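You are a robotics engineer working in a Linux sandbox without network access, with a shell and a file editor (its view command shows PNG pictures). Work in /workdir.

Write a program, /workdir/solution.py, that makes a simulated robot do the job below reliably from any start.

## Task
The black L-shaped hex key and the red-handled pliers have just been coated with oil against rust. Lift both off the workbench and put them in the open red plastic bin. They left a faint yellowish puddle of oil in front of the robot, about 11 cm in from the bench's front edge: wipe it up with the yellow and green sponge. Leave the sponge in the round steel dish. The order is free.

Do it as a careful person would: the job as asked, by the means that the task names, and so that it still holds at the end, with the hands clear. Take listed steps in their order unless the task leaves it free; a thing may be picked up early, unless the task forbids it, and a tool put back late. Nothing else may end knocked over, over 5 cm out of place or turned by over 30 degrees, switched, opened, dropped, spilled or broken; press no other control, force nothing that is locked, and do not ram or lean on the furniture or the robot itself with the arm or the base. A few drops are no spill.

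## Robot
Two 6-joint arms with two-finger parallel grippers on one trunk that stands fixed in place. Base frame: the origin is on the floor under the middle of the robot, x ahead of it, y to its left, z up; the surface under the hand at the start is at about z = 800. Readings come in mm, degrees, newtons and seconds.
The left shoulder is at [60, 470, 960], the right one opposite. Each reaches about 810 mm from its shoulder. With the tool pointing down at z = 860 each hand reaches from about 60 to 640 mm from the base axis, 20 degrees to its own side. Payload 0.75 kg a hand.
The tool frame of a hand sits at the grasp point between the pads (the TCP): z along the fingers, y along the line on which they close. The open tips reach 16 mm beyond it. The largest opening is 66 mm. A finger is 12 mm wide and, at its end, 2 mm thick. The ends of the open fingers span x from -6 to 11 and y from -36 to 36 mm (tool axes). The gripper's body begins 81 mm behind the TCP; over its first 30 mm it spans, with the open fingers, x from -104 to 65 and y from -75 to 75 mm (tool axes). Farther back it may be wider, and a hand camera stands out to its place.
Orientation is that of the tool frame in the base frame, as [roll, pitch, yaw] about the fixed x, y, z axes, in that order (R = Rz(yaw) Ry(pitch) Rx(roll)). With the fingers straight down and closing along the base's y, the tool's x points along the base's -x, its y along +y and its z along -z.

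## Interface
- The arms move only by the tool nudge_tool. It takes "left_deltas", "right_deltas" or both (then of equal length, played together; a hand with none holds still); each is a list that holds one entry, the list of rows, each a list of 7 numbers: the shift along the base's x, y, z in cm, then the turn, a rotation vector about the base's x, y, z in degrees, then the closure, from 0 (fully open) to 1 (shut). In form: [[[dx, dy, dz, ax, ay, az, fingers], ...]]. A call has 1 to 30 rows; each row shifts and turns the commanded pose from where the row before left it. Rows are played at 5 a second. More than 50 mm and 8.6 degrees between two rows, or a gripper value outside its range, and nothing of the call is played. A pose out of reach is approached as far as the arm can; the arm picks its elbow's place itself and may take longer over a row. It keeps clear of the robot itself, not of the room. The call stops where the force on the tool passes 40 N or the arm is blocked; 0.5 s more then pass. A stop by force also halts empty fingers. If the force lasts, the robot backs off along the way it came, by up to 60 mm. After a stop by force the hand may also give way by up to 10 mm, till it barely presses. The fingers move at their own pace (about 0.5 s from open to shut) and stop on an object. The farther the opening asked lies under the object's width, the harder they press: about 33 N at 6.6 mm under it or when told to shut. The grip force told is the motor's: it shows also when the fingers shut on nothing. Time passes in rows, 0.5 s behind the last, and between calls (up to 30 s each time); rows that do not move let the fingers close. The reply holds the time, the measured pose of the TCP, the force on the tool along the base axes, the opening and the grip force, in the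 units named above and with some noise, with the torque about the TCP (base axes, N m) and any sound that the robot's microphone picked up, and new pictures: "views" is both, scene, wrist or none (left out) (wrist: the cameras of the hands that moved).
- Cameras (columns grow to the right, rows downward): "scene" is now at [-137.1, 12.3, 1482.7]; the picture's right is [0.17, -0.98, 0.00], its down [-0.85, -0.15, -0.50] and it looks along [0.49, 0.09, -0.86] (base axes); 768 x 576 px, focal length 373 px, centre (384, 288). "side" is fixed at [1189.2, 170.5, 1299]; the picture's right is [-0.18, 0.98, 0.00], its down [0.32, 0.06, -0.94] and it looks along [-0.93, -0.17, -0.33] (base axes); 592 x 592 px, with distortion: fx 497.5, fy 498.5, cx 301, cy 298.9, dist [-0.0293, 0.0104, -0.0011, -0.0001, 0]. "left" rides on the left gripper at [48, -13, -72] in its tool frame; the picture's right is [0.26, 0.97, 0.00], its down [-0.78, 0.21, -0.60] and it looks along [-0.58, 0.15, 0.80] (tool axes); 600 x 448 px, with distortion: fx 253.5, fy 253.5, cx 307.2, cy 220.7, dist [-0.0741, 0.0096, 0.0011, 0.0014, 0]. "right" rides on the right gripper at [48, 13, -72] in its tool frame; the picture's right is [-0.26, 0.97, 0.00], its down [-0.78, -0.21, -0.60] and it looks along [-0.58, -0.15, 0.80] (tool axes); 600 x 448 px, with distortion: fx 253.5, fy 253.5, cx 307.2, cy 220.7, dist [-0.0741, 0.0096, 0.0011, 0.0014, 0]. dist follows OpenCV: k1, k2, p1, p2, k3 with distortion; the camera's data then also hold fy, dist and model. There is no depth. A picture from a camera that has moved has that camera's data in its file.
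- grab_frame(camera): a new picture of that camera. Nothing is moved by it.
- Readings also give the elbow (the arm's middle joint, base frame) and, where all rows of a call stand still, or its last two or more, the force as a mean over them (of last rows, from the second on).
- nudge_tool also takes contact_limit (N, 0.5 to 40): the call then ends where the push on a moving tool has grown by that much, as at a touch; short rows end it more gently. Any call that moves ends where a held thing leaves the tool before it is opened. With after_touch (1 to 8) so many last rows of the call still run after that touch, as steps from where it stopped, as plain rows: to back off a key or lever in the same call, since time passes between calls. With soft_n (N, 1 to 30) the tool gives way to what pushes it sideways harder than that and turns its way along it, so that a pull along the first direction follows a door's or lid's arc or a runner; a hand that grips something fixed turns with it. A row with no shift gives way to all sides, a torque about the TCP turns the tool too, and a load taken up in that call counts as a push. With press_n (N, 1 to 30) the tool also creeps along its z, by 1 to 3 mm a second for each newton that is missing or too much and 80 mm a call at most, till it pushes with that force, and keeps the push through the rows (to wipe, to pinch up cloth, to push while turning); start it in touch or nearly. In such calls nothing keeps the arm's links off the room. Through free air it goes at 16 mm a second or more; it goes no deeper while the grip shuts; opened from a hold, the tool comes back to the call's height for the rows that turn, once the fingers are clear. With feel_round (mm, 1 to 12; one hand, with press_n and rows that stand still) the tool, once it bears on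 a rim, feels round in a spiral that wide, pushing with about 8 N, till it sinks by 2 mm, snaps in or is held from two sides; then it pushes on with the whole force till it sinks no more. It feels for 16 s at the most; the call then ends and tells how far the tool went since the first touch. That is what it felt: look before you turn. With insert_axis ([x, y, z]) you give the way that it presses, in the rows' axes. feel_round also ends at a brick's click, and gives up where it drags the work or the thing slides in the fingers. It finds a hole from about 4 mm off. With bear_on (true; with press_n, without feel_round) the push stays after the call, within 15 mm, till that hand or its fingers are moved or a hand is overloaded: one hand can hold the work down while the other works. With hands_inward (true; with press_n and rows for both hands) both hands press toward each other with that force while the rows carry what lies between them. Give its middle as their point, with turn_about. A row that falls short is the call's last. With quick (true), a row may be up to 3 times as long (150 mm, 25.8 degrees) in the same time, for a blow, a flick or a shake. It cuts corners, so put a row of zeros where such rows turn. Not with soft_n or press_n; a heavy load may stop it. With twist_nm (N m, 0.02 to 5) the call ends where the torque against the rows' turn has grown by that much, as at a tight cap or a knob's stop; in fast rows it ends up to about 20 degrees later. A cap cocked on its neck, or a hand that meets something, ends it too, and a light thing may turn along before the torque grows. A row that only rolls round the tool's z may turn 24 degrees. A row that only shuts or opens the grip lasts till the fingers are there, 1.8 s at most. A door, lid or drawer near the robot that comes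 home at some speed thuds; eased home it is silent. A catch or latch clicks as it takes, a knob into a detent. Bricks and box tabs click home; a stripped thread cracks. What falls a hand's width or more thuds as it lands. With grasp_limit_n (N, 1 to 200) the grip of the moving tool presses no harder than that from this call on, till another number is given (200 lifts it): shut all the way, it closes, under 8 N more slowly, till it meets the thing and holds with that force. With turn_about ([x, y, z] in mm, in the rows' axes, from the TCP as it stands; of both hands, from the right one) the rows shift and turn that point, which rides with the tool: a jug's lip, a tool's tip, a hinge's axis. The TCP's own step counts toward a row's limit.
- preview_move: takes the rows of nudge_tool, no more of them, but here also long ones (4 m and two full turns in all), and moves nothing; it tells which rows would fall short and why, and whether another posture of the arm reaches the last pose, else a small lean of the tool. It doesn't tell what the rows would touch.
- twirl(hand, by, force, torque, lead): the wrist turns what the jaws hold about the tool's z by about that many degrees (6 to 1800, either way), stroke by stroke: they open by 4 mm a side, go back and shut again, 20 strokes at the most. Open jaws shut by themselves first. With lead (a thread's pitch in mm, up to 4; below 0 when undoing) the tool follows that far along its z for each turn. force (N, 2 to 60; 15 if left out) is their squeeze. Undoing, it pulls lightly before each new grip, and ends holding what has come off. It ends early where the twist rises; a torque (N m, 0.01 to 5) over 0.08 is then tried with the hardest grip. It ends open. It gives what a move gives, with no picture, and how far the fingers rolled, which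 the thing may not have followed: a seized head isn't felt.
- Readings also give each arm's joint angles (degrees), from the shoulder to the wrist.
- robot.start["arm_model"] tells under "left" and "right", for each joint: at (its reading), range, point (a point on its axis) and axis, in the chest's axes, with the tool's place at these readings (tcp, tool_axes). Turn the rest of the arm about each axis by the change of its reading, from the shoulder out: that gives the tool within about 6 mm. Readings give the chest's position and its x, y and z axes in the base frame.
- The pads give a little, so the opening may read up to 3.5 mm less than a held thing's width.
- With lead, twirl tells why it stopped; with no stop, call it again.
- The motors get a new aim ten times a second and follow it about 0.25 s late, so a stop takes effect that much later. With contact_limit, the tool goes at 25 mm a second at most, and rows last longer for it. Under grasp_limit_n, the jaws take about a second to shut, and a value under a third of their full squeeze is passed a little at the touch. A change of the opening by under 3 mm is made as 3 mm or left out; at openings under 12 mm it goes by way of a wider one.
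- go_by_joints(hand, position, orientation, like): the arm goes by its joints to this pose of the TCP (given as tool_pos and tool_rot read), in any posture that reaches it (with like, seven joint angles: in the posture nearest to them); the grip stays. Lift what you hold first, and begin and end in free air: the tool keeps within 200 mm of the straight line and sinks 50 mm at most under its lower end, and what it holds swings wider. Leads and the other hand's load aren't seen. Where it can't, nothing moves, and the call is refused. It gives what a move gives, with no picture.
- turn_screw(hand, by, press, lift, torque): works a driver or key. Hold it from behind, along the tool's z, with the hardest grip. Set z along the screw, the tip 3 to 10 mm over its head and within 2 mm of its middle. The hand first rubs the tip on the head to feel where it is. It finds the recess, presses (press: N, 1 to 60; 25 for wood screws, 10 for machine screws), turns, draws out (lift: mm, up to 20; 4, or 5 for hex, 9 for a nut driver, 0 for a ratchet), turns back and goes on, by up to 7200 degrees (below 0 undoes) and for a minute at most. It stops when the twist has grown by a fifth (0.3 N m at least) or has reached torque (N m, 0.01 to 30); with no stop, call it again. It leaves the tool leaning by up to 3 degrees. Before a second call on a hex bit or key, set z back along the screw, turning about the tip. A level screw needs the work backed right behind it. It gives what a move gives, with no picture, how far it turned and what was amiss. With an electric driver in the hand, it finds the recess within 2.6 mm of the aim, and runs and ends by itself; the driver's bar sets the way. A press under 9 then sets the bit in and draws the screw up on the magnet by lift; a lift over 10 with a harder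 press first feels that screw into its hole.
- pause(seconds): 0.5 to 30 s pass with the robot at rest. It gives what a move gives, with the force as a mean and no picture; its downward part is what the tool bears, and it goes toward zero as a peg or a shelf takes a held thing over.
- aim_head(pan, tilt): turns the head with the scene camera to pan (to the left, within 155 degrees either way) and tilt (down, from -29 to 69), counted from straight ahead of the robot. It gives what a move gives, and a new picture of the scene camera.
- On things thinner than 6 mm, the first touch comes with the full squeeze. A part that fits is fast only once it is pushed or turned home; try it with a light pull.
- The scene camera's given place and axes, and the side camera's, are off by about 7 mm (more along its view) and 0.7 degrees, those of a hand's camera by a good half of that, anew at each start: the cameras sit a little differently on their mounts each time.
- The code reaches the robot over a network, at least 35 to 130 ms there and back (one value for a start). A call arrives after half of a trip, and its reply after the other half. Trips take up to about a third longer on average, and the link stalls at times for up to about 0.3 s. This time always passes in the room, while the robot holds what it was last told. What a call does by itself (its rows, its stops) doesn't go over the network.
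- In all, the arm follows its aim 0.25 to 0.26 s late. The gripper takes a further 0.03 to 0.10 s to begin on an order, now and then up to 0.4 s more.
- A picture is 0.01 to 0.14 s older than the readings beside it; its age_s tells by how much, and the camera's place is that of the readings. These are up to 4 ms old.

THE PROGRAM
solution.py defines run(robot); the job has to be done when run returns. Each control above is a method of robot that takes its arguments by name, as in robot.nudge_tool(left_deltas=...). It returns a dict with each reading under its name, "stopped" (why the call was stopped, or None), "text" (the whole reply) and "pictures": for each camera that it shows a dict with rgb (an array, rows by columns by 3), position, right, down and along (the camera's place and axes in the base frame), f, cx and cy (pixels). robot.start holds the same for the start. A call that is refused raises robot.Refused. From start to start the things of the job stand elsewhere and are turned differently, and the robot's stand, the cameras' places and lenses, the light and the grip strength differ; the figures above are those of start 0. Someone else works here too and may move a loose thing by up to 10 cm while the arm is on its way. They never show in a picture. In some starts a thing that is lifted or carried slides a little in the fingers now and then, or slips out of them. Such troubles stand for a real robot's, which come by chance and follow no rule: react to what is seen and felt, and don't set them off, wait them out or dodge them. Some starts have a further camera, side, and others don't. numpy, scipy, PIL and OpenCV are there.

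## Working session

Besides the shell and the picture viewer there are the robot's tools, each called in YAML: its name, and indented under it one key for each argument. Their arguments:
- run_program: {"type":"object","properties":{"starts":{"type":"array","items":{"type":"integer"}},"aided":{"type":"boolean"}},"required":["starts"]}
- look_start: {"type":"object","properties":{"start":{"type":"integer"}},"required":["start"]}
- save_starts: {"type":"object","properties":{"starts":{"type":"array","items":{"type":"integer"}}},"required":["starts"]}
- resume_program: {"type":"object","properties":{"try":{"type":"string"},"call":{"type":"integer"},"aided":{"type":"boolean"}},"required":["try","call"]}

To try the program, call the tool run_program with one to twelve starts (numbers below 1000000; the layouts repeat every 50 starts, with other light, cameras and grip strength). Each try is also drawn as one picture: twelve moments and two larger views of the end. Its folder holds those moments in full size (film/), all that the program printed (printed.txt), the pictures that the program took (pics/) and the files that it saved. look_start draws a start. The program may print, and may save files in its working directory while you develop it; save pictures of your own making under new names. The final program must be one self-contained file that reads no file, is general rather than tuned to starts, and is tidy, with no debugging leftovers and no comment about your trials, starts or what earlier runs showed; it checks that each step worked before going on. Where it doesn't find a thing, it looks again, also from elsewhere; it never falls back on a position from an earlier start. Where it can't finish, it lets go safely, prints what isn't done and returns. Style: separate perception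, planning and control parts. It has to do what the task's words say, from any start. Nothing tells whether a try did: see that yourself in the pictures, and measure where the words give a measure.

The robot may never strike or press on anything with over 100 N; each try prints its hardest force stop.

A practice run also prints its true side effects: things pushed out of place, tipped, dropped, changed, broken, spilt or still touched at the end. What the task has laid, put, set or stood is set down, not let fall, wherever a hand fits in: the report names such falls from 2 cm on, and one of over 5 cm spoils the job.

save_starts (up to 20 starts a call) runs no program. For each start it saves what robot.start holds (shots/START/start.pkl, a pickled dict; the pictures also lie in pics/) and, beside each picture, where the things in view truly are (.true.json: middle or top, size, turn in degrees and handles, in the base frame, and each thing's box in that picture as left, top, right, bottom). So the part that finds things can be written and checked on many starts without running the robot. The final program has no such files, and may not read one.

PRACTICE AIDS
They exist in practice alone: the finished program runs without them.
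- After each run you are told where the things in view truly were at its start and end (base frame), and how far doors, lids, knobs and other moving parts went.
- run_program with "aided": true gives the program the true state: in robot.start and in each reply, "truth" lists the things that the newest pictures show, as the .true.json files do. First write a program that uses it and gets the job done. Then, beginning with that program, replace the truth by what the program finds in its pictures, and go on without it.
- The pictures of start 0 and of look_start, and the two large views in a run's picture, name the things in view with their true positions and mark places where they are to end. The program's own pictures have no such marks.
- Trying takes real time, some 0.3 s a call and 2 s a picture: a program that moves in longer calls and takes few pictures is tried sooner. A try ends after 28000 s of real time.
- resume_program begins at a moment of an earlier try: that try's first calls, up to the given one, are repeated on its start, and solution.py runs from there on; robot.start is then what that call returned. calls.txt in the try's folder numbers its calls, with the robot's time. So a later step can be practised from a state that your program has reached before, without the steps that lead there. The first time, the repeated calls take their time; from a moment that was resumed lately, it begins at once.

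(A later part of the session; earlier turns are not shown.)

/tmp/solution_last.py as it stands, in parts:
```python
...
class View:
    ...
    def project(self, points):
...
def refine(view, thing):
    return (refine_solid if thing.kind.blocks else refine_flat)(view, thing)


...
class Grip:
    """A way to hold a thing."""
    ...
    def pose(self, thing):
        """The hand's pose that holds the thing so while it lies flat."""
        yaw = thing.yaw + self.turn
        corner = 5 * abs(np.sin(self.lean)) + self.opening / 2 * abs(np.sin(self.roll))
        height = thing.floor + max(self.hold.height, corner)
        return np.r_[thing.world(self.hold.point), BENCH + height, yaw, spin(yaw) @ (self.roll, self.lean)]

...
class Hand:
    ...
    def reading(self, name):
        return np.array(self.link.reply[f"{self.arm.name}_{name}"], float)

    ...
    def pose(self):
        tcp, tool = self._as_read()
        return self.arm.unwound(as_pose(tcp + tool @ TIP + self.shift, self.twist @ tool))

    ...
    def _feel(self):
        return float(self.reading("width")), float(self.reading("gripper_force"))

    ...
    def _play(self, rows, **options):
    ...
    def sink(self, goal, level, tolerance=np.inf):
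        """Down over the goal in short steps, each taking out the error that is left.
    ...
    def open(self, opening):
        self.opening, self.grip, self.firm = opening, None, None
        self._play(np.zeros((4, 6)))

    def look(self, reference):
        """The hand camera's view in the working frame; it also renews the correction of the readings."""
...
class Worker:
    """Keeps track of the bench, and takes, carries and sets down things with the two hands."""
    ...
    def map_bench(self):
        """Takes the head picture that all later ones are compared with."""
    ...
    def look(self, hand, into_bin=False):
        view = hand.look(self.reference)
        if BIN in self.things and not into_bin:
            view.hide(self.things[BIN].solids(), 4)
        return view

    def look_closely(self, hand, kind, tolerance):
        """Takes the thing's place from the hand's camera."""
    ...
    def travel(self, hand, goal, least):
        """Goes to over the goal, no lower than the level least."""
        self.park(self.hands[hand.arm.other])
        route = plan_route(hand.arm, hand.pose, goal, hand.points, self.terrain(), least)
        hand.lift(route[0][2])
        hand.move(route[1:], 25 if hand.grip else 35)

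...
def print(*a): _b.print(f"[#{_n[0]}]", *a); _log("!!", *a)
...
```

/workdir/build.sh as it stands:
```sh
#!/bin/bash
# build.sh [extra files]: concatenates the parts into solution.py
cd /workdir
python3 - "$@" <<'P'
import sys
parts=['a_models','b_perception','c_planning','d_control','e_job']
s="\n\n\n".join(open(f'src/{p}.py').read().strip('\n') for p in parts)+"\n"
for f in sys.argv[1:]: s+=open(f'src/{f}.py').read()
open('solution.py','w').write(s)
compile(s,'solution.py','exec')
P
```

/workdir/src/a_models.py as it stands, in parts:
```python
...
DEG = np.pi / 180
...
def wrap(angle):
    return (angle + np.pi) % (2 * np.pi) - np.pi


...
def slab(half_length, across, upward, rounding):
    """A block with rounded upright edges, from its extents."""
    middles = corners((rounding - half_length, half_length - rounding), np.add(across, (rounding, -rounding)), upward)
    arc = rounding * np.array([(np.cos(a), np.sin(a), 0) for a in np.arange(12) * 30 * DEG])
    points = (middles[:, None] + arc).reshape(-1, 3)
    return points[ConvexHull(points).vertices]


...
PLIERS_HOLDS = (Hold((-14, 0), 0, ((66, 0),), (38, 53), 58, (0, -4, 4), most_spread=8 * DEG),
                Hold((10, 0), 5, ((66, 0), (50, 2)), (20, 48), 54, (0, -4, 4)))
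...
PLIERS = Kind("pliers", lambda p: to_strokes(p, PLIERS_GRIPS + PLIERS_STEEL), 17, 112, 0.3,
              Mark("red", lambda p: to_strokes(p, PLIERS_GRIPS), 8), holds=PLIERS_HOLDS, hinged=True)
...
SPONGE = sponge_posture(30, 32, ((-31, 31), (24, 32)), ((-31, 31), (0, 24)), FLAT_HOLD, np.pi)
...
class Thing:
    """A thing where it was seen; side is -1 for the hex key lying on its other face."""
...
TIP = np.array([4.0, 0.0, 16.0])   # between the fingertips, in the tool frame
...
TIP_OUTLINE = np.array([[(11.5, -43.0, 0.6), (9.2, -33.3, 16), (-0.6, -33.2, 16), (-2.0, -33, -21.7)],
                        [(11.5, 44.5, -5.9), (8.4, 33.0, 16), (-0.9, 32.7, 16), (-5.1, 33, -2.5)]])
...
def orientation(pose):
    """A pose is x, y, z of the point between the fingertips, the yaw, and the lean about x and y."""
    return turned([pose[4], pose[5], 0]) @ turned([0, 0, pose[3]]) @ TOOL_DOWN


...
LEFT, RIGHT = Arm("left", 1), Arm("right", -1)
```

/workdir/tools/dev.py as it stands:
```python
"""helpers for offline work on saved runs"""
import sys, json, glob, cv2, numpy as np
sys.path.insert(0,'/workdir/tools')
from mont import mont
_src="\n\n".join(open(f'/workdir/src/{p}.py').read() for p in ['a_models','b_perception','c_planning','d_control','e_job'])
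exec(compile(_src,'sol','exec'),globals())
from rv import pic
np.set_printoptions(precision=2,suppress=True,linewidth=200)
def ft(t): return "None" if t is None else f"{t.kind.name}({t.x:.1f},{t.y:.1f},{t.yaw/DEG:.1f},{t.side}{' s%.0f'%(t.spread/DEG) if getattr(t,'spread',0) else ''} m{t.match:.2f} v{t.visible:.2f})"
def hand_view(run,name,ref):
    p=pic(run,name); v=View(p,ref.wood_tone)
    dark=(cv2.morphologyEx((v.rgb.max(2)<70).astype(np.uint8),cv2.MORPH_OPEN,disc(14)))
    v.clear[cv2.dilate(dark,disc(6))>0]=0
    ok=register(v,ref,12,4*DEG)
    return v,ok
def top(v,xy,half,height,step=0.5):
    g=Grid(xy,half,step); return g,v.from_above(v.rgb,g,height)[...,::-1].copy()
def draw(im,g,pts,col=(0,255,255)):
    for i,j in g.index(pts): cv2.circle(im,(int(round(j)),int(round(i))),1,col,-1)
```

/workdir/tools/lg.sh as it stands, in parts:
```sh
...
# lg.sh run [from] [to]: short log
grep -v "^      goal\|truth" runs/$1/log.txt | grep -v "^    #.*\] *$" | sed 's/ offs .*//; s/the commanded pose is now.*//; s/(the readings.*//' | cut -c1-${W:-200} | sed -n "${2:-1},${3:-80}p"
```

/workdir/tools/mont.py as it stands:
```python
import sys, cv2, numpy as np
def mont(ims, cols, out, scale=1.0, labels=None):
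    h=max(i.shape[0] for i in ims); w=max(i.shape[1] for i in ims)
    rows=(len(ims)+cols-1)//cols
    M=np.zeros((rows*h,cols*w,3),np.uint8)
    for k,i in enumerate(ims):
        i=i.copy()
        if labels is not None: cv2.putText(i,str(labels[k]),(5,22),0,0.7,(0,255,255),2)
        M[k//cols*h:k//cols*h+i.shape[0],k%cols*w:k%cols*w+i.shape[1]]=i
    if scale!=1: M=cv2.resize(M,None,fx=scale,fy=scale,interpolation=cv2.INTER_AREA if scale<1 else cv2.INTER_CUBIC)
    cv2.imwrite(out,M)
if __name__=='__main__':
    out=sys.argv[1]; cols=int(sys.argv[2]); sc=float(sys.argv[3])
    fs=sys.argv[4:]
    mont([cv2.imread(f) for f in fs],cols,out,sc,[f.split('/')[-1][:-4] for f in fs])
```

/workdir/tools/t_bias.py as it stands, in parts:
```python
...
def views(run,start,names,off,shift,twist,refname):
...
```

run_program:
  starts: [2,12,3,25]
  aided: true

```text
start 2: the program ran to its end; ended at 104 s after 79 calls; force stops 0; side effects: sponge was laid on the spill, not wiped over it; picture: runs/014_start2/film.png
truly, at the start (base frame, mm): hex key middle [522.0, 24.0, 805.0], turned -90.0 degrees; parts bin middle [342.0, 278.0, 862.0], turned -19.0 degrees; pliers middle [424.0, -84.0, 808.0], turned 86.0 degrees; sponge middle [362.0, -264.0, 816.0]; steel parts dish middle [551.0, -304.0, 821.0], turned 179.0 degrees; new pump inlet nut middle [611.0, -107.0, 937.0], turned to -0.0 degrees (shut 0.0, open 360.0)
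truly, at the end (base frame, mm): hex key middle [522.0, 24.0, 805.0], turned -90.0 degrees; parts bin middle [342.0, 278.0, 862.0], turned -19.0 degrees; pliers middle [424.0, -84.0, 808.0], turned 86.0 degrees; sponge middle [371.0, -238.0, 816.0]; steel parts dish middle [551.0, -304.0, 821.0], turned 179.0 degrees; new pump inlet nut middle [611.0, -107.0, 937.0], turned to -0.0 degrees (shut 0.0, open 360.0); new pump middle [700.0, -100.0, 876.0], turned 110.0 degrees; socket middle [619.0, 22.0, 813.0], turned -55.0 degrees; socket middle [615.0, 58.0, 813.0], turned -75.0 degrees; right washer wheel middle [635.0, 437.0, 953.0], turned to 0.0 degrees (shut 0.0, open 360.0); measuring jug middle [675.0, -510.0, 872.0], turned 60.0 degrees; socket middle [619.0, 94.0, 813.0], turned -95.0 degrees; socket middle [615.0, 130.0, 813.0], turned -115.0 degrees
truly, parts that move: new pump inlet nut turns from 0 (shut) to 360 (open) degrees: -0 at the start, -0 to -0 on the way, -0 at the end; right washer wheel turns from 0 (shut) to 360 (open) degrees: 0 at the start, 0 to 0 on the way, 0 at the end; new pump soap barb slides from 0 (shut) to 0 (open) mm: 0 at the start, 0 to 0 on the way, 0 at the end
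sponge at (0, 0) turn 0 lean 0 roll 0 open 66
off-1: | z824 y-0.9 | seen -1.6 up16 | seen -1.1 up16 | y-0.3 | y0.0 F5 | seen -1.1 up16 | w53 g4.8 seen -1.2 up16
off-3.5: | z826 y-3.6 | seen -1.1 up16 | seen -1.2 up16 | y-0.0 | y-0.2 F6 | seen -1.3 up16 | w53 g4.3 seen -1.3 up16
off1.2: | z826 y2.0 | seen -1.0 up17 | seen -0.4 up16 | y-0.1 | y0.2 F6 | seen -1.0 up16 | w51 g4.7 seen -0.4 up16

start 12: the program ran to its end; ended at 104 s after 80 calls; force stops 0; side effects: sponge was laid on the spill, not wiped over it; picture: runs/014_start12/film.png
truly, at the start (base frame, mm): hex key middle [509.0, 100.0, 805.0], turned 64.0 degrees; parts bin middle [300.0, 151.0, 862.0], turned 6.0 degrees; pliers middle [406.0, -78.0, 808.0], turned -173.0 degrees; sponge middle [345.0, -206.0, 816.0]; steel parts dish middle [490.0, -250.0, 821.0], turned -90.0 degrees; new pump inlet nut middle [611.0, -107.0, 937.0], turned to -0.0 degrees (shut 0.0, open 360.0)
truly, at the end (base frame, mm): hex key middle [509.0, 100.0, 805.0], turned 64.0 degrees; parts bin middle [300.0, 151.0, 862.0], turned 6.0 degrees; pliers middle [406.0, -78.0, 808.0], turned -173.0 degrees; sponge middle [358.0, -211.0, 816.0]; steel parts dish middle [490.0, -250.0, 821.0], turned -90.0 degrees; new pump inlet nut middle [611.0, -107.0, 937.0], turned to -0.0 degrees (shut 0.0, open 360.0); socket middle [619.0, 22.0, 813.0], turned -55.0 degrees; new pump soap barb middle [703.0, -184.0, 880.0], slid to 0.0 (shut 0.0, open 0.0); new pump middle [700.0, -100.0, 876.0], turned 110.0 degrees; socket middle [615.0, 58.0, 813.0], turned -75.0 degrees; right washer wheel middle [635.0, 437.0, 953.0], turned to 0.0 degrees (shut 0.0, open 360.0); socket middle [619.0, 94.0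, 813.0], turned -95.0 degrees; socket middle [615.0, 130.0, 813.0], turned -115.0 degrees; measuring jug middle [675.0, -510.0, 872.0], turned 60.0 degrees
truly, parts that move: new pump inlet nut turns from 0 (shut) to 360 (open) degrees: -0 at the start, -0 to -0 on the way, -0 at the end; right washer wheel turns from 0 (shut) to 360 (open) degrees: 0 at the start, 0 to 0 on the way, 0 at the end; new pump soap barb slides from 0 (shut) to 0 (open) mm: 0 at the start, 0 to 0 on the way, 0 at the end
sponge at (0, 0) turn 180 lean 0 roll 0 open 66
off-1: | z826 y-0.3 | seen 0.0 up16 | seen -1.3 up16 | y0.3 | y-0.1 F7 | seen -1.5 up16 | w51 g4.8 seen -0.7 up16
off-3.5: | z824 y-3.9 | seen -0.5 up16 | seen -1.8 up16 | y0.2 | y0.6 F7 | seen -0.5 up16 | w53 g3.7 seen -0.1 up16
off1.2: | z826 y1.5 | seen 0.3 up16 | seen -1.0 up16 | y0.6 | y0.5 F6 | seen -0.8 up16 | w51 g4.7 seen -0.3 up16

start 3: the program ran to its end; ended at 114 s after 83 calls; force stops 0; side effects: sponge was laid on the spill, not wiped over it; picture: runs/014_start3/film.png
truly, at the start (base frame, mm): hex key middle [547.0, -36.0, 805.0], turned 121.0 degrees; parts bin middle [372.0, 80.0, 862.0], turned 1.0 degrees; pliers middle [451.0, -138.0, 808.0], turned 0.0 degrees; sponge middle [400.0, -342.0, 816.0]; steel parts dish middle [540.0, -300.0, 821.0], turned -90.0 degrees; right washer wheel middle [686.0, 386.0, 953.0], turned to 0.0 degrees (shut 0.0, open 360.0); hose coupler middle [743.0, 646.0, 1169.0], turned -135.0 degrees; new pump inlet nut middle [661.0, -157.0, 937.0], turned to -0.0 degrees (shut 0.0, open 360.0); dipstick middle [818.0, 436.0, 1101.0], turned -124.0 degrees; oil filler neck middle [830.0, 439.0, 1090.0], slid to -0.0 (shut 0.0, open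 0.0); fuel tank middle [820.0, 528.0, 1192.0], slid to -0.0 (shut 0.0, open 0.0); pump bolt middle [646.0, 688.0, 806.0], turned -138.0 degrees
truly, at the end (base frame, mm): hex key middle [547.0, -36.0, 805.0], turned 121.0 degrees; parts bin middle [372.0, 80.0, 862.0], turned 1.0 degrees; pliers middle [451.0, -138.0, 808.0], turned 0.0 degrees; sponge middle [428.0, -328.0, 816.0]; steel parts dish middle [543.0, -299.0, 821.0], turned -90.0 degrees; new pump inlet nut middle [661.0, -157.0, 937.0], turned to -0.0 degrees (shut 0.0, open 360.0); new pump soap barb middle [753.0, -235.0, 880.0], slid to 0.0 (shut 0.0, open 0.0); new pump middle [750.0, -150.0, 876.0], turned 110.0 degrees; measuring jug middle [725.0, -560.0, 872.0], turned 60.0 degrees; socket middle [669.0, -28.0, 813.0], turned -55.0 degrees; socket middle [665.0, 8.0, 813.0], turned -75.0 degrees; funnel middle [870.0, -380.0, 862.0], turned -60.0 degrees; right washer wheel middle [686.0, 386.0, 953.0], turned to 0.0 degrees (shut 0.0, open 360.0); socket middle [669.0, 44.0, 813.0], turned -95.0 degrees
truly, parts that move: right washer wheel turns from 0 (shut) to 360 (open) degrees: 0 at the start, 0 to 0 on the way, 0 at the end; new pump inlet nut turns from 0 (shut) to 360 (open) degrees: -0 at the start, -0 to -0 on the way, -0 at the end; oil filler neck slides from 0 (shut) to 0 (open) mm: -0 at the start, -0 to -0 on the way, -0 at the end; fuel tank slides from 0 (shut) to 0 (open) mm: -0 at the start, -0 to -0 on the way, -0 at the end; new pump soap barb slides from 0 (shut) to 0 (open) mm: 0 at the start, 0 to 0 on the way, 0 at the end
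sponge at (0, 0) turn 180 lean -8 roll 0 open 66
off-1: | z825 y-1.2 | seen -1.4 up16 | seen -1.4 up16 | y1.2 | y-0.6 F7 | seen -1.9 up16 | w52 g4.6 seen 0.2 up16
off-3.5: | z823 y-4.8 | seen -1.1 up16 | seen -1.3 up16 | y1.8 | y0.5 F7 | seen -1.7 up16 | w50 g5.2 seen -0.6 up16
off1.2: | z829 y5.0 | seen -1.8 up20 | seen -1.1 up18 | y-0.1 | y-0.4 F1 | seen -1.9 up16 | w42 g5.0 seen 0.3 up16

start 25: the program ran to its end; ended at 102 s after 79 calls; force stops 0; side effects: sponge was laid on the spill, not wiped over it; picture: runs/014_start25/film.png
truly, at the start (base frame, mm): hex key middle [525.0, 41.0, 805.0], turned -173.0 degrees; parts bin middle [426.0, 263.0, 862.0], turned 54.0 degrees; pliers middle [501.0, -88.0, 808.0], turned 0.0 degrees; sponge middle [399.0, -292.0, 816.0]; steel parts dish middle [564.0, -292.0, 821.0], turned -171.0 degrees; new pump inlet nut middle [711.0, -107.0, 937.0], turned to -0.0 degrees (shut 0.0, open 360.0)
truly, at the end (base frame, mm): hex key middle [525.0, 41.0, 805.0], turned -173.0 degrees; parts bin middle [426.0, 263.0, 862.0], turned 54.0 degrees; pliers middle [501.0, -88.0, 808.0], turned 0.0 degrees; sponge middle [417.0, -312.0, 833.0]; steel parts dish middle [564.0, -292.0, 821.0], turned -171.0 degrees; new pump inlet nut middle [711.0, -107.0, 937.0], turned to -0.0 degrees (shut 0.0, open 360.0); new pump soap barb middle [803.0, -184.0, 880.0], slid to 0.0 (shut 0.0, open 0.0); measuring jug middle [775.0, -510.0, 872.0], turned 60.0 degrees; new pump middle [800.0, -100.0, 876.0], turned 110.0 degrees; socket middle [719.0, 22.0, 813.0], turned -55.0 degrees
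truly, parts that move: new pump inlet nut turns from 0 (shut) to 360 (open) degrees: -0 at the start, -0 to -0 on the way, -0 at the end; new pump soap barb slides from 0 (shut) to 0 (open) mm: 0 at the start, 0 to 0 on the way, 0 at the end
sponge at (0, 0) turn 180 lean 0 roll 0 open 66
off-1: | z824 y-1.3 | seen -1.2 up16 | seen -1.8 up16 | y1.1 | y0.4 F6 | seen -0.9 up16 | w52 g3.9 seen -0.6 up16
off-3.5: | z824 y-2.0 | seen -2.2 up23 | seen -1.6 up16 | y1.1 | y2.5 F6 | seen -0.6 up16 | w50 g4.7 seen -0.6 up16
off1.2: | z825 y1.4 | seen 2.0 up17 | seen 1.7 up19 | y0.2 | y-0.5 F10 | seen -3.6 up34 | w24 g4.7 seen -2.4 up33
```

```bash
cd /workdir && cat > src/z_grip.py <<'P'


def run(robot):
    w = Worker(robot); w.map_bench()
    ims = []
    for arm in (LEFT, RIGHT):
        h = w.hands[arm]
        w.travel(h, np.r_[330, -380 if arm is RIGHT else -30, 900, -60 * DEG * arm.sign, 0, 0], 900)
        for opening in (66, 30, 0):
            h.open(opening); h._play(np.zeros((3, 6))); v = h.look(w.reference)
            p = h.pose; T = orientation(p); width = float(h.reading("width"))
            Z = 4; im = cv2.resize(np.clip((v.rgb[..., ::-1] / 255.) ** 0.55 * 255, 0, 255).astype(np.uint8), None, fx=Z, fy=Z, interpolation=cv2.INTER_CUBIC)
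            f = lambda q: ((v.project((np.array(q, float) - TIP) @ T.T + p[:3]) + 0.5) * Z - 0.5).round().astype(np.int32)
            for o in TIP_OUTLINE * [1, arm.sign, 1]:
                o = o.copy(); o[:, 1] -= np.sign(o[:, 1]) * (66 - width) / 2
                cv2.polylines(im, [f(o)], False, (0, 255, 255), 1)
            c = f([TIP])[0]; cv2.line(im, tuple(map(int, f([(9, 0, 16)])[0])), tuple(map(int, f([(25, 0, 16)])[0])), (0, 0, 255), 1)
            ims.append(im[c[1] - 200:c[1] + 200, c[0] - 380:c[0] + 380]); _b.print(arm.name, width, h.camera_offsets)
        h.open(66)
    cv2.imwrite("tips.png", np.hstack([np.vstack(ims[:3]), np.vstack(ims[3:])]))
P
./build.sh z_dev z_grip
```

```text
(no output)
```

run_program:
  starts: [2]
  aided: true

```text
start 2: the program ran to its end; ended at 48 s after 29 calls; force stops 0; side effects: sponge was laid on the spill, not wiped over it; picture: runs/015_start2/film.png
truly, at the start (base frame, mm): hex key middle [522.0, 24.0, 805.0], turned -90.0 degrees; parts bin middle [342.0, 278.0, 862.0], turned -19.0 degrees; pliers middle [424.0, -84.0, 808.0], turned 86.0 degrees; sponge middle [362.0, -264.0, 816.0]; steel parts dish middle [551.0, -304.0, 821.0], turned 179.0 degrees; new pump inlet nut middle [611.0, -107.0, 937.0], turned to -0.0 degrees (shut 0.0, open 360.0)
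truly, at the end (base frame, mm): hex key middle [522.0, 24.0, 805.0], turned -90.0 degrees; parts bin middle [342.0, 278.0, 862.0], turned -19.0 degrees; pliers middle [424.0, -84.0, 808.0], turned 86.0 degrees; sponge middle [362.0, -264.0, 816.0]; steel parts dish middle [551.0, -304.0, 821.0], turned 179.0 degrees; measuring jug middle [675.0, -510.0, 872.0], turned 60.0 degrees; new pump inlet nut middle [611.0, -107.0, 937.0], turned to -0.0 degrees (shut 0.0, open 360.0); right washer wheel middle [635.0, 437.0, 953.0], turned to 0.0 degrees (shut 0.0, open 360.0); new pump soap barb middle [703.0, -184.0, 880.0], slid to 0.0 (shut 0.0, open 0.0)
truly, parts that move: new pump inlet nut turns from 0 (shut) to 360 (open) degrees: -0 at the start, -0 to -0 on the way, -0 at the end; right washer wheel turns from 0 (shut) to 360 (open) degrees: 0 at the start, 0 to 0 on the way, 0 at the end; new pump soap barb slides from 0 (shut) to 0 (open) mm: 0 at the start, 0 to 0 on the way, 0 at the end
left 66.0 [array([4.2, 0.6, 2. ])]
left 29.9 [array([4.2, 0.6, 2. ])]
left 0.0 [array([4.2, 0.6, 2. ])]
right 66.0 [array([ 6.6,  1.8, -8.3])]
right 29.9 [array([ 6.6,  1.8, -8.3])]
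right 0.0 [array([ 6.6,  1.8, -8.3])]
```

View /workdir/runs/015_start2/tips.png

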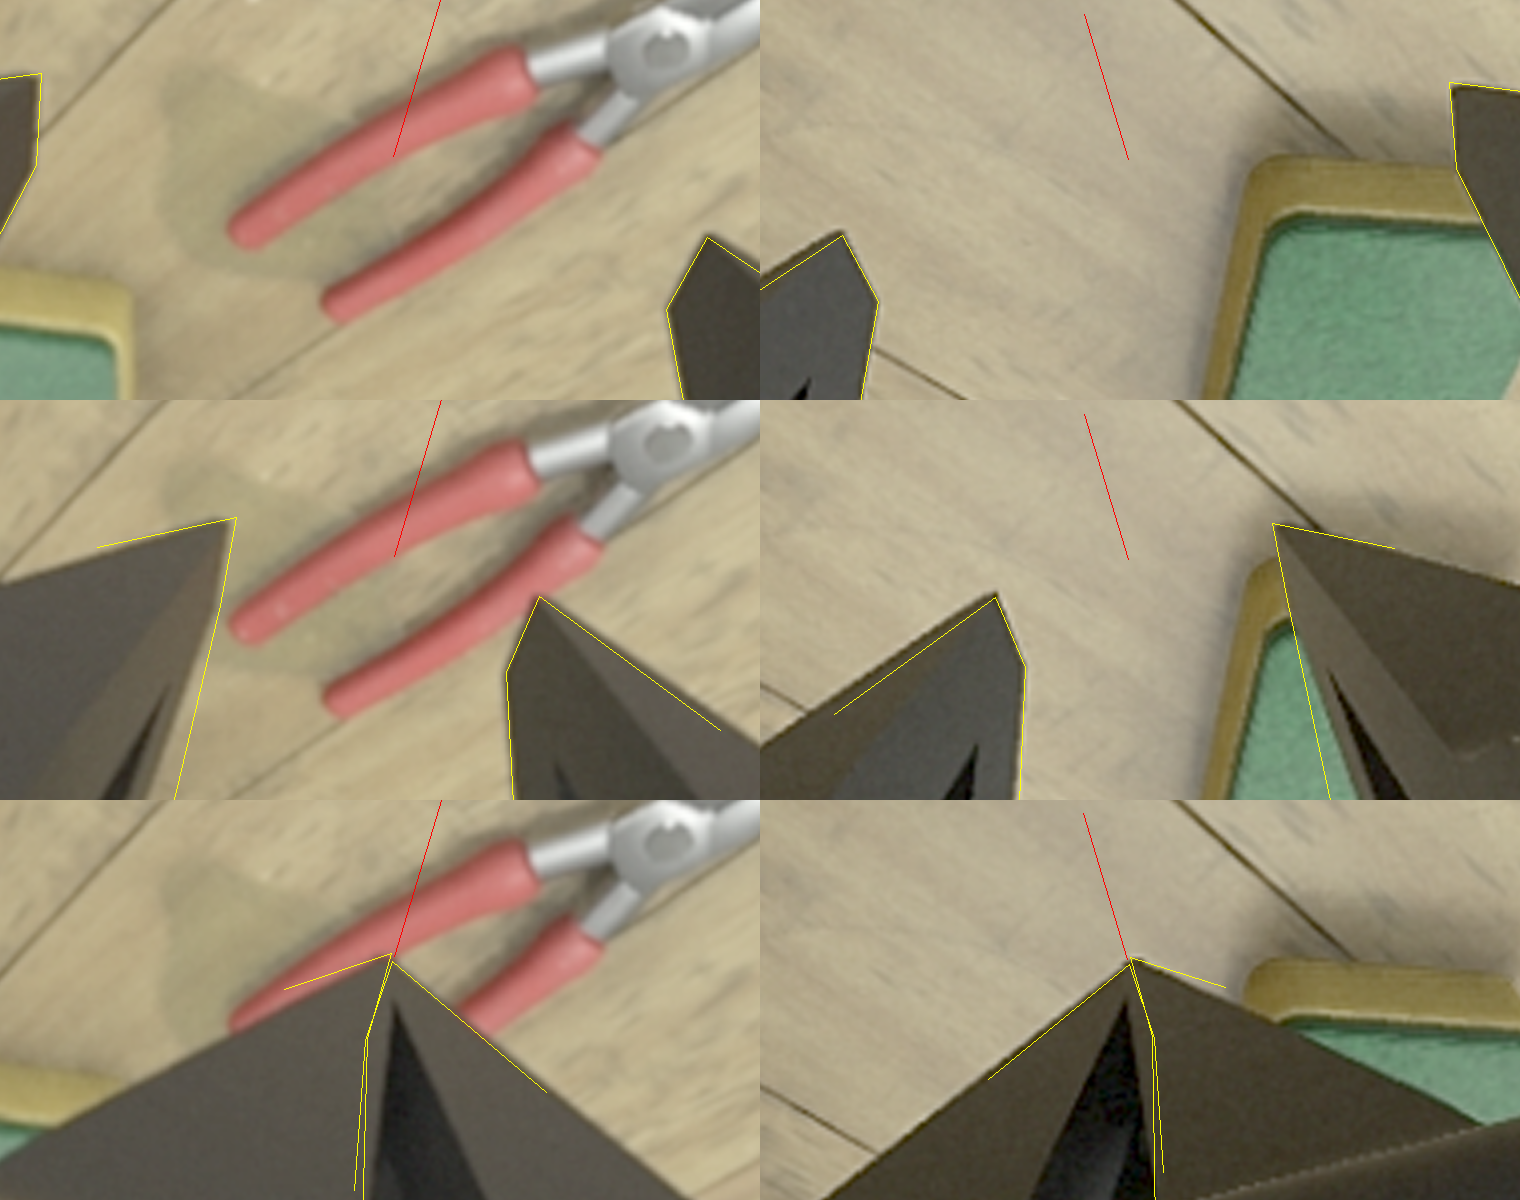

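```bash
cd /workdir && cat > tools/t_bias2.py <<'P'
from t_bias import *
import re,os
D=[]
for start in (2,12,3,25):
    run=f'014_start{start}'
    L=[l for l in open(f'/workdir/runs/{run}/log.txt') if l.startswith('  look right') or l.startswith('  track sponge')]
    looks=[(L[i],L[i+1]) for i in range(len(L)-1) if L[i].startswith('  look')]
    names=sorted(os.path.basename(f)[:-4] for f in glob.glob(f'/workdir/runs/{run}/pics/*_right.png'))[1:]
    refname=sorted(os.path.basename(f)[:-4] for f in glob.glob(f'/workdir/runs/{run}/pics/*_scene.png'))[-2]
    assert len(names)==len(looks)
    arr=lambda s:np.array([float(x) for x in re.findall(r'-?\d+\.?\d*',s)])
    off=np.median([arr(l.split('offs')[1]) for l,_ in looks[:5]],axis=0)
    for k in (0,1,3,5,9,11):   # 870, 850, pinched, gripped, pinched, gripped
        l,t=looks[k]
        sh=arr(l.split('shift')[1].split('twist')[0]); tw=arr(l.split('twist')[1].split('pose')[0]); p=arr(t.split('-> sponge0')[1])[:3]
        (name,v,T,P),=views(run,start,[(names[k],52 if k%6==5 else 66)],off,sh,tw,refname)
        D.append((start,k,v,T,P,p))
def kind2(a,b,r,top,bev,inset,drop):
    g=np.vstack([slab(a-inset,(inset-b,b-inset),(24,top-drop),r),slab(a-inset-bev,(inset+bev-b,b-inset-bev),(top,top-.01),r)])
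    return replace(SPONGE,blocks=(("green",g),("yellow",slab(a,(-b,b),(0,24),r))))
for args in [(45.7,31,7,32,0,0,0),(46,31.5,7,32,2,0,2),(46.5,32,7,32,3,0,3),(46,31.5,7,32,0,1,0),(46,32,7,30,0,0,0),(45,30,7,34,0,0,0),(47,32.5,8,32,4,0,5),(46.5,32,8,32,0,1.5,0)]:
    K=kind2(*args); R=[]
    for start,k,v,T,P,p in D:
        t=refine(v,Thing(K,p[0],p[1],p[2]*DEG)); R.append((-(np.r_[t.xy,P[2]]-P)@T[:,1],t.match))
    R=np.array(R).reshape(4,6,2)
    print(args,'match',R[...,1].mean(0).round(3).tolist(),'pinched',R[:,[2,4],0].ravel().round(1),'gripped',R[:,[3,5],0].ravel().round(1))
P
cd tools && python3 t_bias2.py
```

```text
(45.7, 31, 7, 32, 0, 0, 0) match [0.941, 0.944, 0.923, 0.885, 0.942, 0.855] pinched [-1.2 -0.9 -1.2 -1.9 -1.8 -1.7 -1.2 -1.8] gripped [-0.8 -1.1 -1.2 -1.5 -0.4 -1.2 -0.6  0.9]
(46, 31.5, 7, 32, 2, 0, 2) match [0.941, 0.935, 0.925, 0.901, 0.932, 0.874] pinched [-0.8 -0.6 -1.1 -2.  -1.7 -1.6  0.1 -1.6] gripped [-0.3 -0.6 -1.3 -0.8 -0.7 -1.2  0.6  0.5]
(46.5, 32, 7, 32, 3, 0, 3) match [0.949, 0.94, 0.923, 0.899, 0.934, 0.872] pinched [-0.7 -0.6 -1.2 -1.6 -1.6 -1.9 -1.5 -1.2] gripped [-0.2 -0.2 -0.9 -0.7 -0.2 -1.5  0.3  0.5]
(46, 31.5, 7, 32, 0, 1, 0) match [0.913, 0.912, 0.905, 0.874, 0.917, 0.85] pinched [-1.3 -1.2 -1.6 -1.8 -2.2 -2.1 -2.2 -2.2] gripped [-1.  -1.2 -1.6 -1.5 -0.9 -2.  -0.3 -0.9]
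(46, 32, 7, 30, 0, 0, 0) match [0.95, 0.944, 0.925, 0.888, 0.938, 0.863] pinched [-0.7 -0.5 -1.  -1.5 -1.4 -1.4  0.7 -0.8] gripped [-0.3 -0.3 -1.1 -1.  -0.2 -0.9  1.6  1.7]
(45, 30, 7, 34, 0, 0, 0) match [0.923, 0.935, 0.922, 0.874, 0.94, 0.848] pinched [-1.4 -1.3 -1.9 -2.3 -1.6 -2.3 -0.6 -2. ] gripped [-1.4 -1.7 -1.6 -2.  -1.1 -0.9 -0.4  0. ]
(47, 32.5, 8, 32, 4, 0, 5) match [0.949, 0.934, 0.925, 0.91, 0.926, 0.885] pinched [-0.5 -0.3 -1.1 -1.4 -1.5 -1.8 -0.4 -0.6] gripped [-0.2 -0.1 -0.8 -0.8 -0.3 -1.5  0.8  1.1]
(46.5, 32, 8, 32, 0, 1.5, 0) match [0.901, 0.902, 0.89, 0.852, 0.905, 0.835] pinched [-1.3 -1.3 -1.7 -2.3 -1.8 -2.3 -1.7 -2. ] gripped [-0.7 -1.3 -1.5 -1.5 -1.1 -1.9 -1.1 -1.7]
```

```bash
cd /workdir && f() { grep -v "survey\|track\|^      goal" runs/$1/log.txt | sed 's/ offs .*//; s/the commanded pose is now.*//' | grep -B$3 -A$4 "$2" | cut -c1-175; }; f 010_start2 "^    #119 " 7 2; echo; f 010_start10 "^    #139 " 16 3; echo; f 010_start24 "^    #52 " 24 3
```

```text
    #111 t165 left 2 rows [  0.4   0.7 -15. ]  -> w 44.6 g 25.6 F [2.1, -1.9, 4.3]  
    #112 t166 left 2 rows [  0.1   0.3 -15. ]  -> w 44.6 g 25.7 F [1.7, -1.2, 4.9]  
    #113 t167 left 2 rows [  0.1  -0.6 -15. ]  -> w 44.6 g 25.5 F [1.0, -1.3, 5.5]  
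    #114 t168 left 2 rows [ -0.7  -0.1 -15. ]  -> w 44.6 g 25.6 F [5.3, -0.1, 12.9]  
    #115 t169 left 2 rows [ -0.4  -0.5 -15. ]  -> w 44.4 g 25.0 F [3.1, 0.2, 5.1]  
    #116 t170 left 2 rows [ -0.4  -0.6 -15. ]  -> w 44.4 g 24.2 F [2.8, -0.6, 5.8]  
    #117 t171 left 1 rows [ 0.8  0.3 -4. ]  -> w 44.4 g 24.8 F [2.6, -0.8, 6.5]  
    #119 t174 left 2 rows [  0.6   1.4 -15. ]  -> w 0.0 g 20.5 F [0.8, 0.4, 0.1] STOP stopped in row 2 (left hand): the held thing left the tool; 
!! Looking again: the pliers slipped out of the fingers.
SEARCH pliers

    #125 t171 left 2 rows [  1.3   1.3 -15. ]  -> w 65.9 g 0.0 F [1.5, -3.3, 6.9]  
    #126 t172 left 2 rows [  0.7   0.8 -11.1]  -> w 65.9 g 0.0 F [0.7, -3.7, 7.0]  
    #127 t173 left 1 rows [0. 0. 0.] {'views': 'wrist'} -> w 65.9 g 0.0 F [0.6, -3.7, 6.0]  
  look left ok=True shift [10.   6.5 -2.3] twist [0.7 0.8 2.8] pose [305.5 -32.2 861. ] [-61.5 -13.8  -7.4]
    #128 t174 left 2 rows [  0.8   0.2 -15. ]  -> w 65.9 g 0.1 F [0.6, -4.5, 6.4]  
    #129 t175 left 2 rows [ -0.6   0.4 -14.6]  -> w 65.9 g 0.0 F [1.7, -3.2, 5.8]  
    #130 t176 left 1 rows [0. 0. 0.] {'views': 'wrist'} -> w 65.9 g 0.0 F [1.5, -2.9, 6.8]  
  look left ok=True shift [12.5  4.9 -7.1] twist [ 0.6 -0.7  2.9] pose [309.8 -33.5 826.7] [-61.  -14.3  -9.5]
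    #131 t178 left 1 rows [-2.2  4.5 -5.6]  -> w 65.9 g 0.0 F [-0.2, -1.9, 3.6]  
    #132 t178 left 1 rows [ 0.2  2.1 -1.2]  -> w 65.9 g 0.0 F [0.3, -2.1, 3.7]  
    #133 t179 left 2 rows [  0.6  -0.9 -15. ]  -> w 65.9 g 0.1 F [1.4, -4.2, 5.3]  
    #134 t180 left 2 rows [ 0.3 -0.7 -8. ]  -> w 65.9 g 0.1 F [2.6, -2.9, 6.3]  
    #135 t182 left 4 rows [0. 0. 0.]  -> w 47.4 g 33.4 F [1.5, -4.7, 10.0]  
    #136 t183 left 4 rows [0. 0. 0.]  -> w 47.4 g 32.5 F [3.0, -3.9, 8.8]  
    #137 t184 left 2 rows [ 0.  0. 12.]  -> w 47.4 g 33.0 F [0.0, -0.2, -2.1]  
    #138 t185 left 2 rows [ 0.4 -1.2 12. ]  -> w 47.4 g 33.4 F [0.3, 1.2, -8.5]  
    #139 t186 left 2 rows [ 2.3 -5.2 12. ]  -> w 48.6 g 0.0 F [-1.4, -0.8, -7.3]  
!! Looking again: the pliers slipped out of the fingers.
SEARCH pliers
    #140 t188 left 2 rows [ 0.  0. 12.]  -> w 46.7 g 32.4 F [-1.1, -0.8, -11.8]  

    #31 t61 right 2 rows [ -0.4  -0.3 -15.1]  -> w 65.9 g 0.1 F [2.0, 0.3, 4.7]  
    #32 t62 right 2 rows [ 0.  -0.3 -8.2]  -> w 65.9 g 0.0 F [-7.9, -8.4, 1.4]  
    #33 t63 right 1 rows [0. 0. 0.] {'views': 'wrist'} -> w 65.9 g 0.0 F [-7.0, -7.9, 1.5]  
  look right ok=True shift [11.1 -0.9  0.1] twist [ 1.6  0.5 -3.1] pose [ 414.3 -106.1  859.6] [49.7  0.1 -0.1]
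    #34 t65 right 2 rows [  0.1   0.8 -15. ]  -> w 65.9 g 0.0 F [0.0, 2.1, 5.3]  
    #35 t66 right 2 rows [ -0.5  -0.9 -14.5]  -> w 65.9 g 0.0 F [1.1, 2.0, 5.5]  
    #36 t66 right 1 rows [0. 0. 0.] {'views': 'wrist'} -> w 65.9 g 0.0 F [0.1, 0.7, 4.9]  
  look right ok=True shift [11.  -1.  -0.7] twist [ 1.6  0.2 -3.3] pose [ 414.3 -105.7  830.3] [50.1  0.2 -0.2]
    #37 t68 right 2 rows [ 0.4  0.7 -9.3]  -> w 65.9 g 0.0 F [-1.5, -1.9, 4.3]  
    #38 t69 right 1 rows [-0.1  1.5 -0.5]  -> w 65.9 g 0.0 F [-11.7, -12.3, 1.4]  
    #39 t70 right 2 rows [  0.5   1.  -15. ]  -> w 65.9 g 0.1 F [2.2, 2.0, 5.1]  
    #40 t71 right 2 rows [ -1.1  -1.4 -10.5]  -> w 65.9 g 0.2 F [0.8, 0.4, 12.6]  
    #41 t72 right 1 rows [0.  0.  7.2]  -> w 65.9 g 0.1 F [-2.9, -3.1, 2.3]  
    #42 t74 right 4 rows [0. 0. 0.]  -> w 41.0 g 33.2 F [1.2, 1.3, 4.6]  
    #43 t75 right 4 rows [0. 0. 0.]  -> w 40.8 g 33.2 F [1.8, 1.0, 4.7]  
    #44 t76 right 2 rows [ 0.  0. 12.]  -> w 40.6 g 32.4 F [-5.8, -7.9, -4.8]  
    #45 t77 right 2 rows [ 2.6  3.1 12.1]  -> w 40.6 g 31.8 F [0.0, 0.4, -5.7]  
    #46 t78 right 2 rows [ 1.6  1.6 12.1]  -> w 40.6 g 31.1 F [5.1, 5.0, -12.0]  
    #47 t79 right 2 rows [ 0.3  1.  12.1]  -> w 40.6 g 31.7 F [6.6, 7.8, -9.5]  
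PUT right pliers cost 21.7 [337.4 -70.3 800. ] [285.   0.   0.]
    #48 t80 right 2 rows [ 0.  0. 12.]  -> w 40.5 g 31.2 F [1.5, 0.8, -11.4]  
    #49 t81 right 2 rows [ 0.2  0.6 12. ]  -> w 40.5 g 31.3 F [1.3, 0.9, -11.7]  
    #50 t82 right 2 rows [-0.8 -0.3 12. ]  -> w 40.3 g 31.2 F [1.6, 1.6, -11.5]  
    #51 t83 right 2 rows [-0.4 -0.4 12. ]  -> w 40.3 g 30.9 F [8.9, 10.3, -7.7]  
    #52 t89 right 26 rows [-79.3  25.7  -4.5]  -> w 34.9 g 32.7 F [8.3, 11.4, -7.1]  
!! Looking again: the pliers slid in the fingers.
PUT right pliers cost 0.1 [372.9 -72.9 800. ] [315.   0.   0.]
    #53 t90 right 2 rows [ 0.   0.  24.7]  -> w 34.9 g 32.2 F [1.6, 1.7, -10.4]  
```

```bash
cd /workdir && f() { grep -v "survey.*False\|track \(bin\|dish\|sponge\)\|^      goal" runs/$1/log.txt | sed 's/ offs .*//; s/the commanded pose is now.*//' | grep -B$3 -A$4 "$2" | cut -c1-175; }; f 010_start10 "^    #140 " 0 42; grep -c . runs/010_start10/printed.txt; cat runs/010_start10/printed.txt; grep -A12 "^    #113 " runs/010_start2/log.txt | grep goal
```

```text
    #140 t188 left 2 rows [ 0.  0. 12.]  -> w 46.7 g 32.4 F [-1.1, -0.8, -11.8]  
    #141 t188 left 2 rows [-1.2  0.2 12. ]  -> w 46.7 g 32.6 F [-1.4, 0.2, -12.8]  
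    #142 t189 left 2 rows [-0.3  0.2 12. ]  -> w 46.7 g 33.1 F [1.0, 0.0, -11.6]  
    #143 t190 left 2 rows [-1.   0.7 12. ]  -> w 46.7 g 33.0 F [0.2, -1.4, -11.8]  
    #144 t191 left 2 rows [ 0.2  1.9 12. ]  -> w 46.7 g 33.1 F [0.7, 0.7, -12.0]  
    #145 t192 left 2 rows [ 0.2 -0.4 12. ]  -> w 46.7 g 32.4 F [0.5, 0.1, -11.9]  
    #146 t194 left 6 rows [ -0.2   0.9 114.8]  -> w 46.7 g 33.0 F [-1.7, 3.3, -10.4]  
    #147 t198 left 17 rows [-41.5 409.7  90.7]  -> w 46.7 g 33.0 F [10.2, -6.7, 5.3]  
    #149 t203 left 8 rows [  15.4 -191.1 -116. ]  -> w 65.9 g 0.1 F [-6.9, 11.3, -4.6]   | heard: thud
    #150 t204 left 1 rows [0. 0. 0.] {'views': 'wrist'} -> w 65.9 g 0.0 F [-6.6, 10.7, -3.6]  
  look left ok=True shift [ 5.9  5.2 -2.4] twist [0.7 0.4 2.8] pose [274.4 196.2 998.1] [-50.8   0.    0.8]
  in bin pliers False pliers(340.7,248.2,174.1,1 s25 m0.27 v1.00)
    #151 t207 left 7 rows [152.4  51.   -8.1]  -> w 65.9 g 0.0 F [-14.5, 8.8, -6.8]  
    #152 t208 left 1 rows [0. 0. 0.] {'views': 'wrist'} -> w 65.9 g 0.0 F [-15.9, 8.2, -6.5]  
  look left ok=True shift [ 3.4  5.6 -1.3] twist [0.5 0.8 2.9] pose [422.5 243.1 988.1] [-32.5  -0.3   0.2]
    #153 t210 left 5 rows [  38.8 -111.4    1.9]  -> w 65.9 g 0.0 F [-21.2, 19.1, -9.4]  
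    #154 t211 left 1 rows [0. 0. 0.] {'views': 'wrist'} -> w 65.9 g 0.0 F [-12.3, 12.0, -3.6]  
  look left ok=True shift [ 5.3  8.2 -1.5] twist [0.5 0.7 2.9] pose [464.2 136.9 991. ] [-39.3   0.1  -0. ]
    #155 t215 left 13 rows [-198.7  244.    89. ]  -> w 65.9 g 0.1 F [10.2, -6.9, 5.8]  
    #156 t218 right 12 rows [ 177.3  217.3 -112.6]  -> w 65.9 g 0.2 F [-14.2, -13.3, -5.9]  
    #157 t219 right 1 rows [0. 0. 0.] {'views': 'wrist'} -> w 65.9 g 0.0 F [-15.7, -12.8, -6.3]  
  look right ok=True shift [10.   2.1 -1.1] twist [-0.7  0.8  4.2] pose [ 442.1 -160.8  986.7] [37.9  0.3  0.3]
    #158 t222 right 6 rows [-142.4   21.3    3.3]  -> w 65.9 g 0.0 F [10.8, 13.8, 1.6]  
    #159 t222 right 1 rows [0. 0. 0.] {'views': 'wrist'} -> w 65.9 g 0.1 F [9.2, 12.6, 0.8]  
  look right ok=True shift [11.7 -1.4 -1.4] twist [-0.9  0.6  4.2] pose [ 303.  -141.5  979.2] [54.5 -1.5  0.4]
    #160 t224 right 2 rows [ 0.   0.  26.8]  -> w 65.9 g 0.1 F [1.5, 1.1, -8.1]  
    #161 t227 right 12 rows [ 150.3 -250.9  -10.8]  -> w 65.9 g 0.1 F [-14.0, -2.7, -6.2]  
    #162 t228 right 1 rows [0. 0. 0.] {'views': 'wrist'} -> w 65.9 g 0.0 F [-13.3, -1.0, -5.9]  
  look right ok=True shift [11.1  5.9 -2. ] twist [-0.3  0.9  4.3] pose [ 447.9 -384.3 1005.5] [11.6  1.1 -1.6]
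    #163 t231 right 8 rows [-194.4  -12.4  -15.7]  -> w 65.9 g 0.1 F [10.6, 1.8, 3.4]  
    #164 t232 right 1 rows [0. 0. 0.] {'views': 'wrist'} -> w 65.9 g 0.0 F [11.8, 3.2, 2.6]  
  look right ok=True shift [13.3  0.3 -1.5] twist [-0.1  1.   4.3] pose [ 260.8 -400.8  990.5] [20.7  0.4  0.1]
    #165 t234 right 3 rows [ 4.1 21.2 89.5]  -> w 65.9 g 0.2 F [-6.8, -3.9, -7.9]  
    #166 t236 left 6 rows [ 13.7 138.9 -88.9]  -> w 65.9 g 0.0 F [-0.9, -1.1, 6.9]  
    #167 t236 left 1 rows [0. 0. 0.] {'views': 'wrist'} -> w 65.9 g 0.1 F [-0.5, -1.8, 7.1]  
  look left ok=True shift [-1.4 -1.3 -2.2] twist [-0.   0.7  2.9] pose [271.6 502.8 993.2] [10.5 -0.2 -1. ]
TAKE left pliers at (-14, 0) turn 180 lean 16 roll 0 open 66 cost 13.3 [256.9 364.4 801.4] [335.    6.8  14.5]
    #168 t240 left 6 rows [ -11.1 -142.8  -93.5]  -> w 65.9 g 0.2 F [-9.6, 6.1, 0.1]  
  track pliers(244.2,370.3,155.0,1 m0.84 v0.91) -> pliers(242.2,367.6,155.7,1 m0.65 v0.90)
    #170 t243 left 1 rows [0. 0. 0.] {'views': 'wrist'} -> w 65.9 g 0.0 F [-8.7, 6.1, -0.4]  
  look left ok=True shift [ 2.   2.  -0.4] twist [1.  0.5 2.9] pose [258.  371.4 902.8] [-24.3   7.8  14.9]
  track pliers(244.2,370.3,155.0,1 m0.84 v0.91) -> pliers(243.7,369.8,155.2,1 m0.88 v1.00)
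    #171 t245 left 3 rows [ -1.6  -7.2 -14.9]  -> w 65.9 g 0.1 F [0.8, 0.1, 7.4]  
4
[#139] Looking again: the pliers slipped out of the fingers.
[#239] Looking again: the sponge slid in the fingers.
[#265] Looking again: something on the bench has moved.
[#482] Done.
      goal [355.7 287.1 915.6] [-107.8   -9.5    3.1] err [ 0.8  0.1 -0.1] [ 0.  -0.1 -0.1]
      goal [355.7 287.1 900.5] [-107.8   -9.5    3.1] err [0.5 0.4 1.6] [-0.1 -0.2 -0.1]
      goal [355.7 287.1 887.1] [-107.8   -9.5    3.1] err [ 0.4  0.7 -0.7] [ 0.2  0.3 -0. ]
      goal [355.7 287.1 871.4] [-107.8   -9.5    3.1] err [-0.8 -0.2 -0.2] [0.2 0.3 0.1]
      goal [355.7 287.1 867.2] [-107.8   -9.5    3.1] err [-0.5 -1.5 -0.6] [-0.6 -0.2 -0.1]
```

```bash
cd /workdir && python3 tools/mont.py view/h1.png 3 0.8 runs/010_start2/held105.png runs/010_start10/held092.png runs/010_start10/held193.png runs/010_start24/held056.png runs/010_start24/held120.png runs/010_start12/held163.png
```

```text
(no output)
```

View /workdir/view/h1.png

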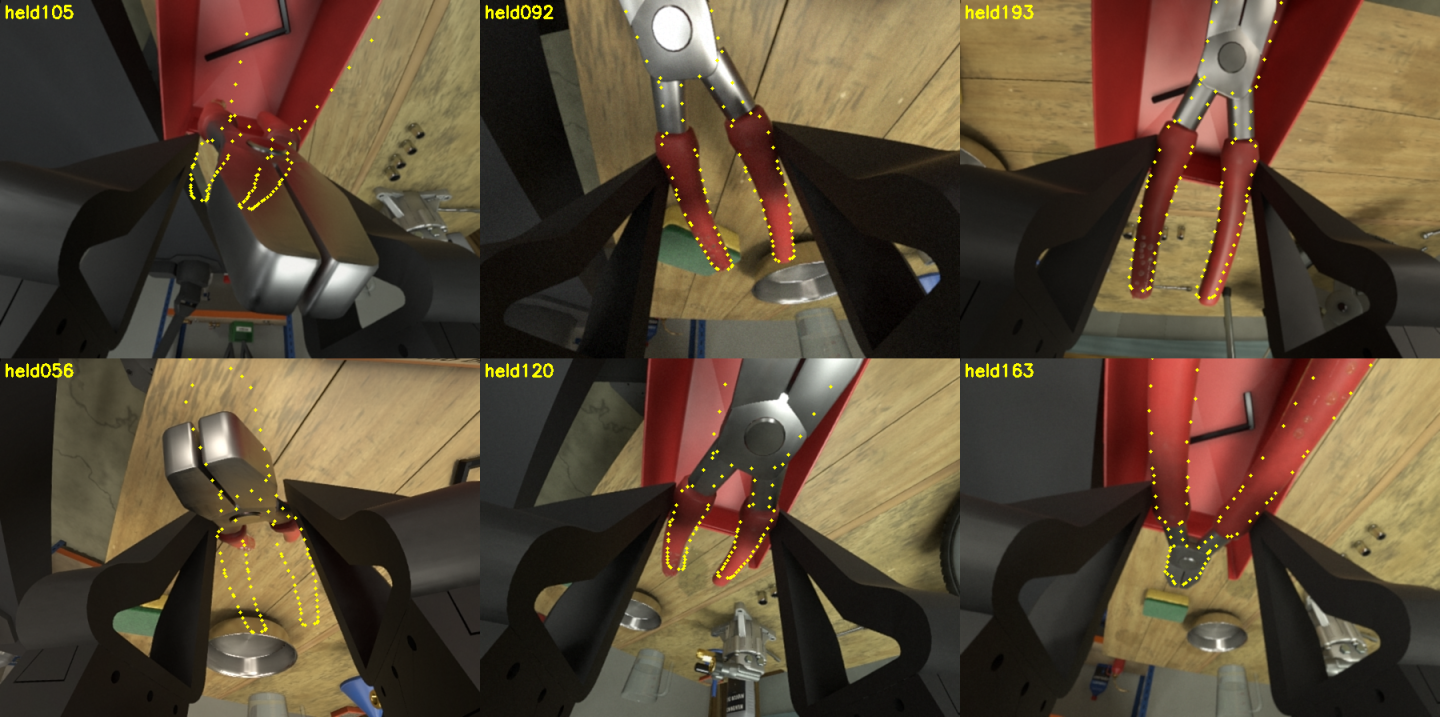

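```bash
cd /workdir && cat > src/z_grip.py <<'P'


def run(robot):
    w = Worker(robot); w.map_bench()
    h = w.hands[RIGHT]; ims = []
    for k, x in enumerate((-14, -24, -34, -44, -4)):
        thing = w.things[PLIERS]
        grip = min((Grip(PLIERS, 1, replace(PLIERS_HOLDS[0], point=(x, 0)), t, 0, 0, 66) for t in (0, np.pi)), key=lambda g: abs(wrap(g.pose(thing)[3] - 40 * DEG)))
        h.opening = 66; w.travel(h, grip.pose(thing), 880); thing = w.look_closely(h, PLIERS, np.inf)
        h.sink(grip.pose(thing), 833); thing = w.look_closely(h, PLIERS, np.inf); goal = grip.pose(thing)
        h.sink(goal, 822, 1.5); h.sink(goal, 800)
        h.opening = 0; h._play(np.zeros((6, 6)), grasp_limit_n=7); line = [f"x{x}", "w%.1f g%.1f" % h._feel()]
        for lift in (818, 830):
            h.lift(lift); h._play(np.zeros((10, 6))); v = h.look(w.reference)
            t = [t for t in w.link.reply["truth"] if t["name"] == "pliers"]
            line.append(f"z{h.pose[2]:.0f} w%.1f g%.1f " % h._feel() + (f"tilt {t[0]['tilt']} {t[0]['foot_top_z']} mid {t[0]['centre'][2]} handle {t[0].get('handles', [[0, 0, 0]])[0][2]}" if t else ""))
        ims.append(v.rgb[..., ::-1])
        h.sink(goal, 802); h.opening = 66; h._play(np.zeros((4, 6)), grasp_limit_n=200)
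        _b.print(" | ".join(line))
    cv2.imwrite("com.png", np.hstack(ims)[::2, ::2])
P
./build.sh z_dev z_grip
```

```text
(no output)
```

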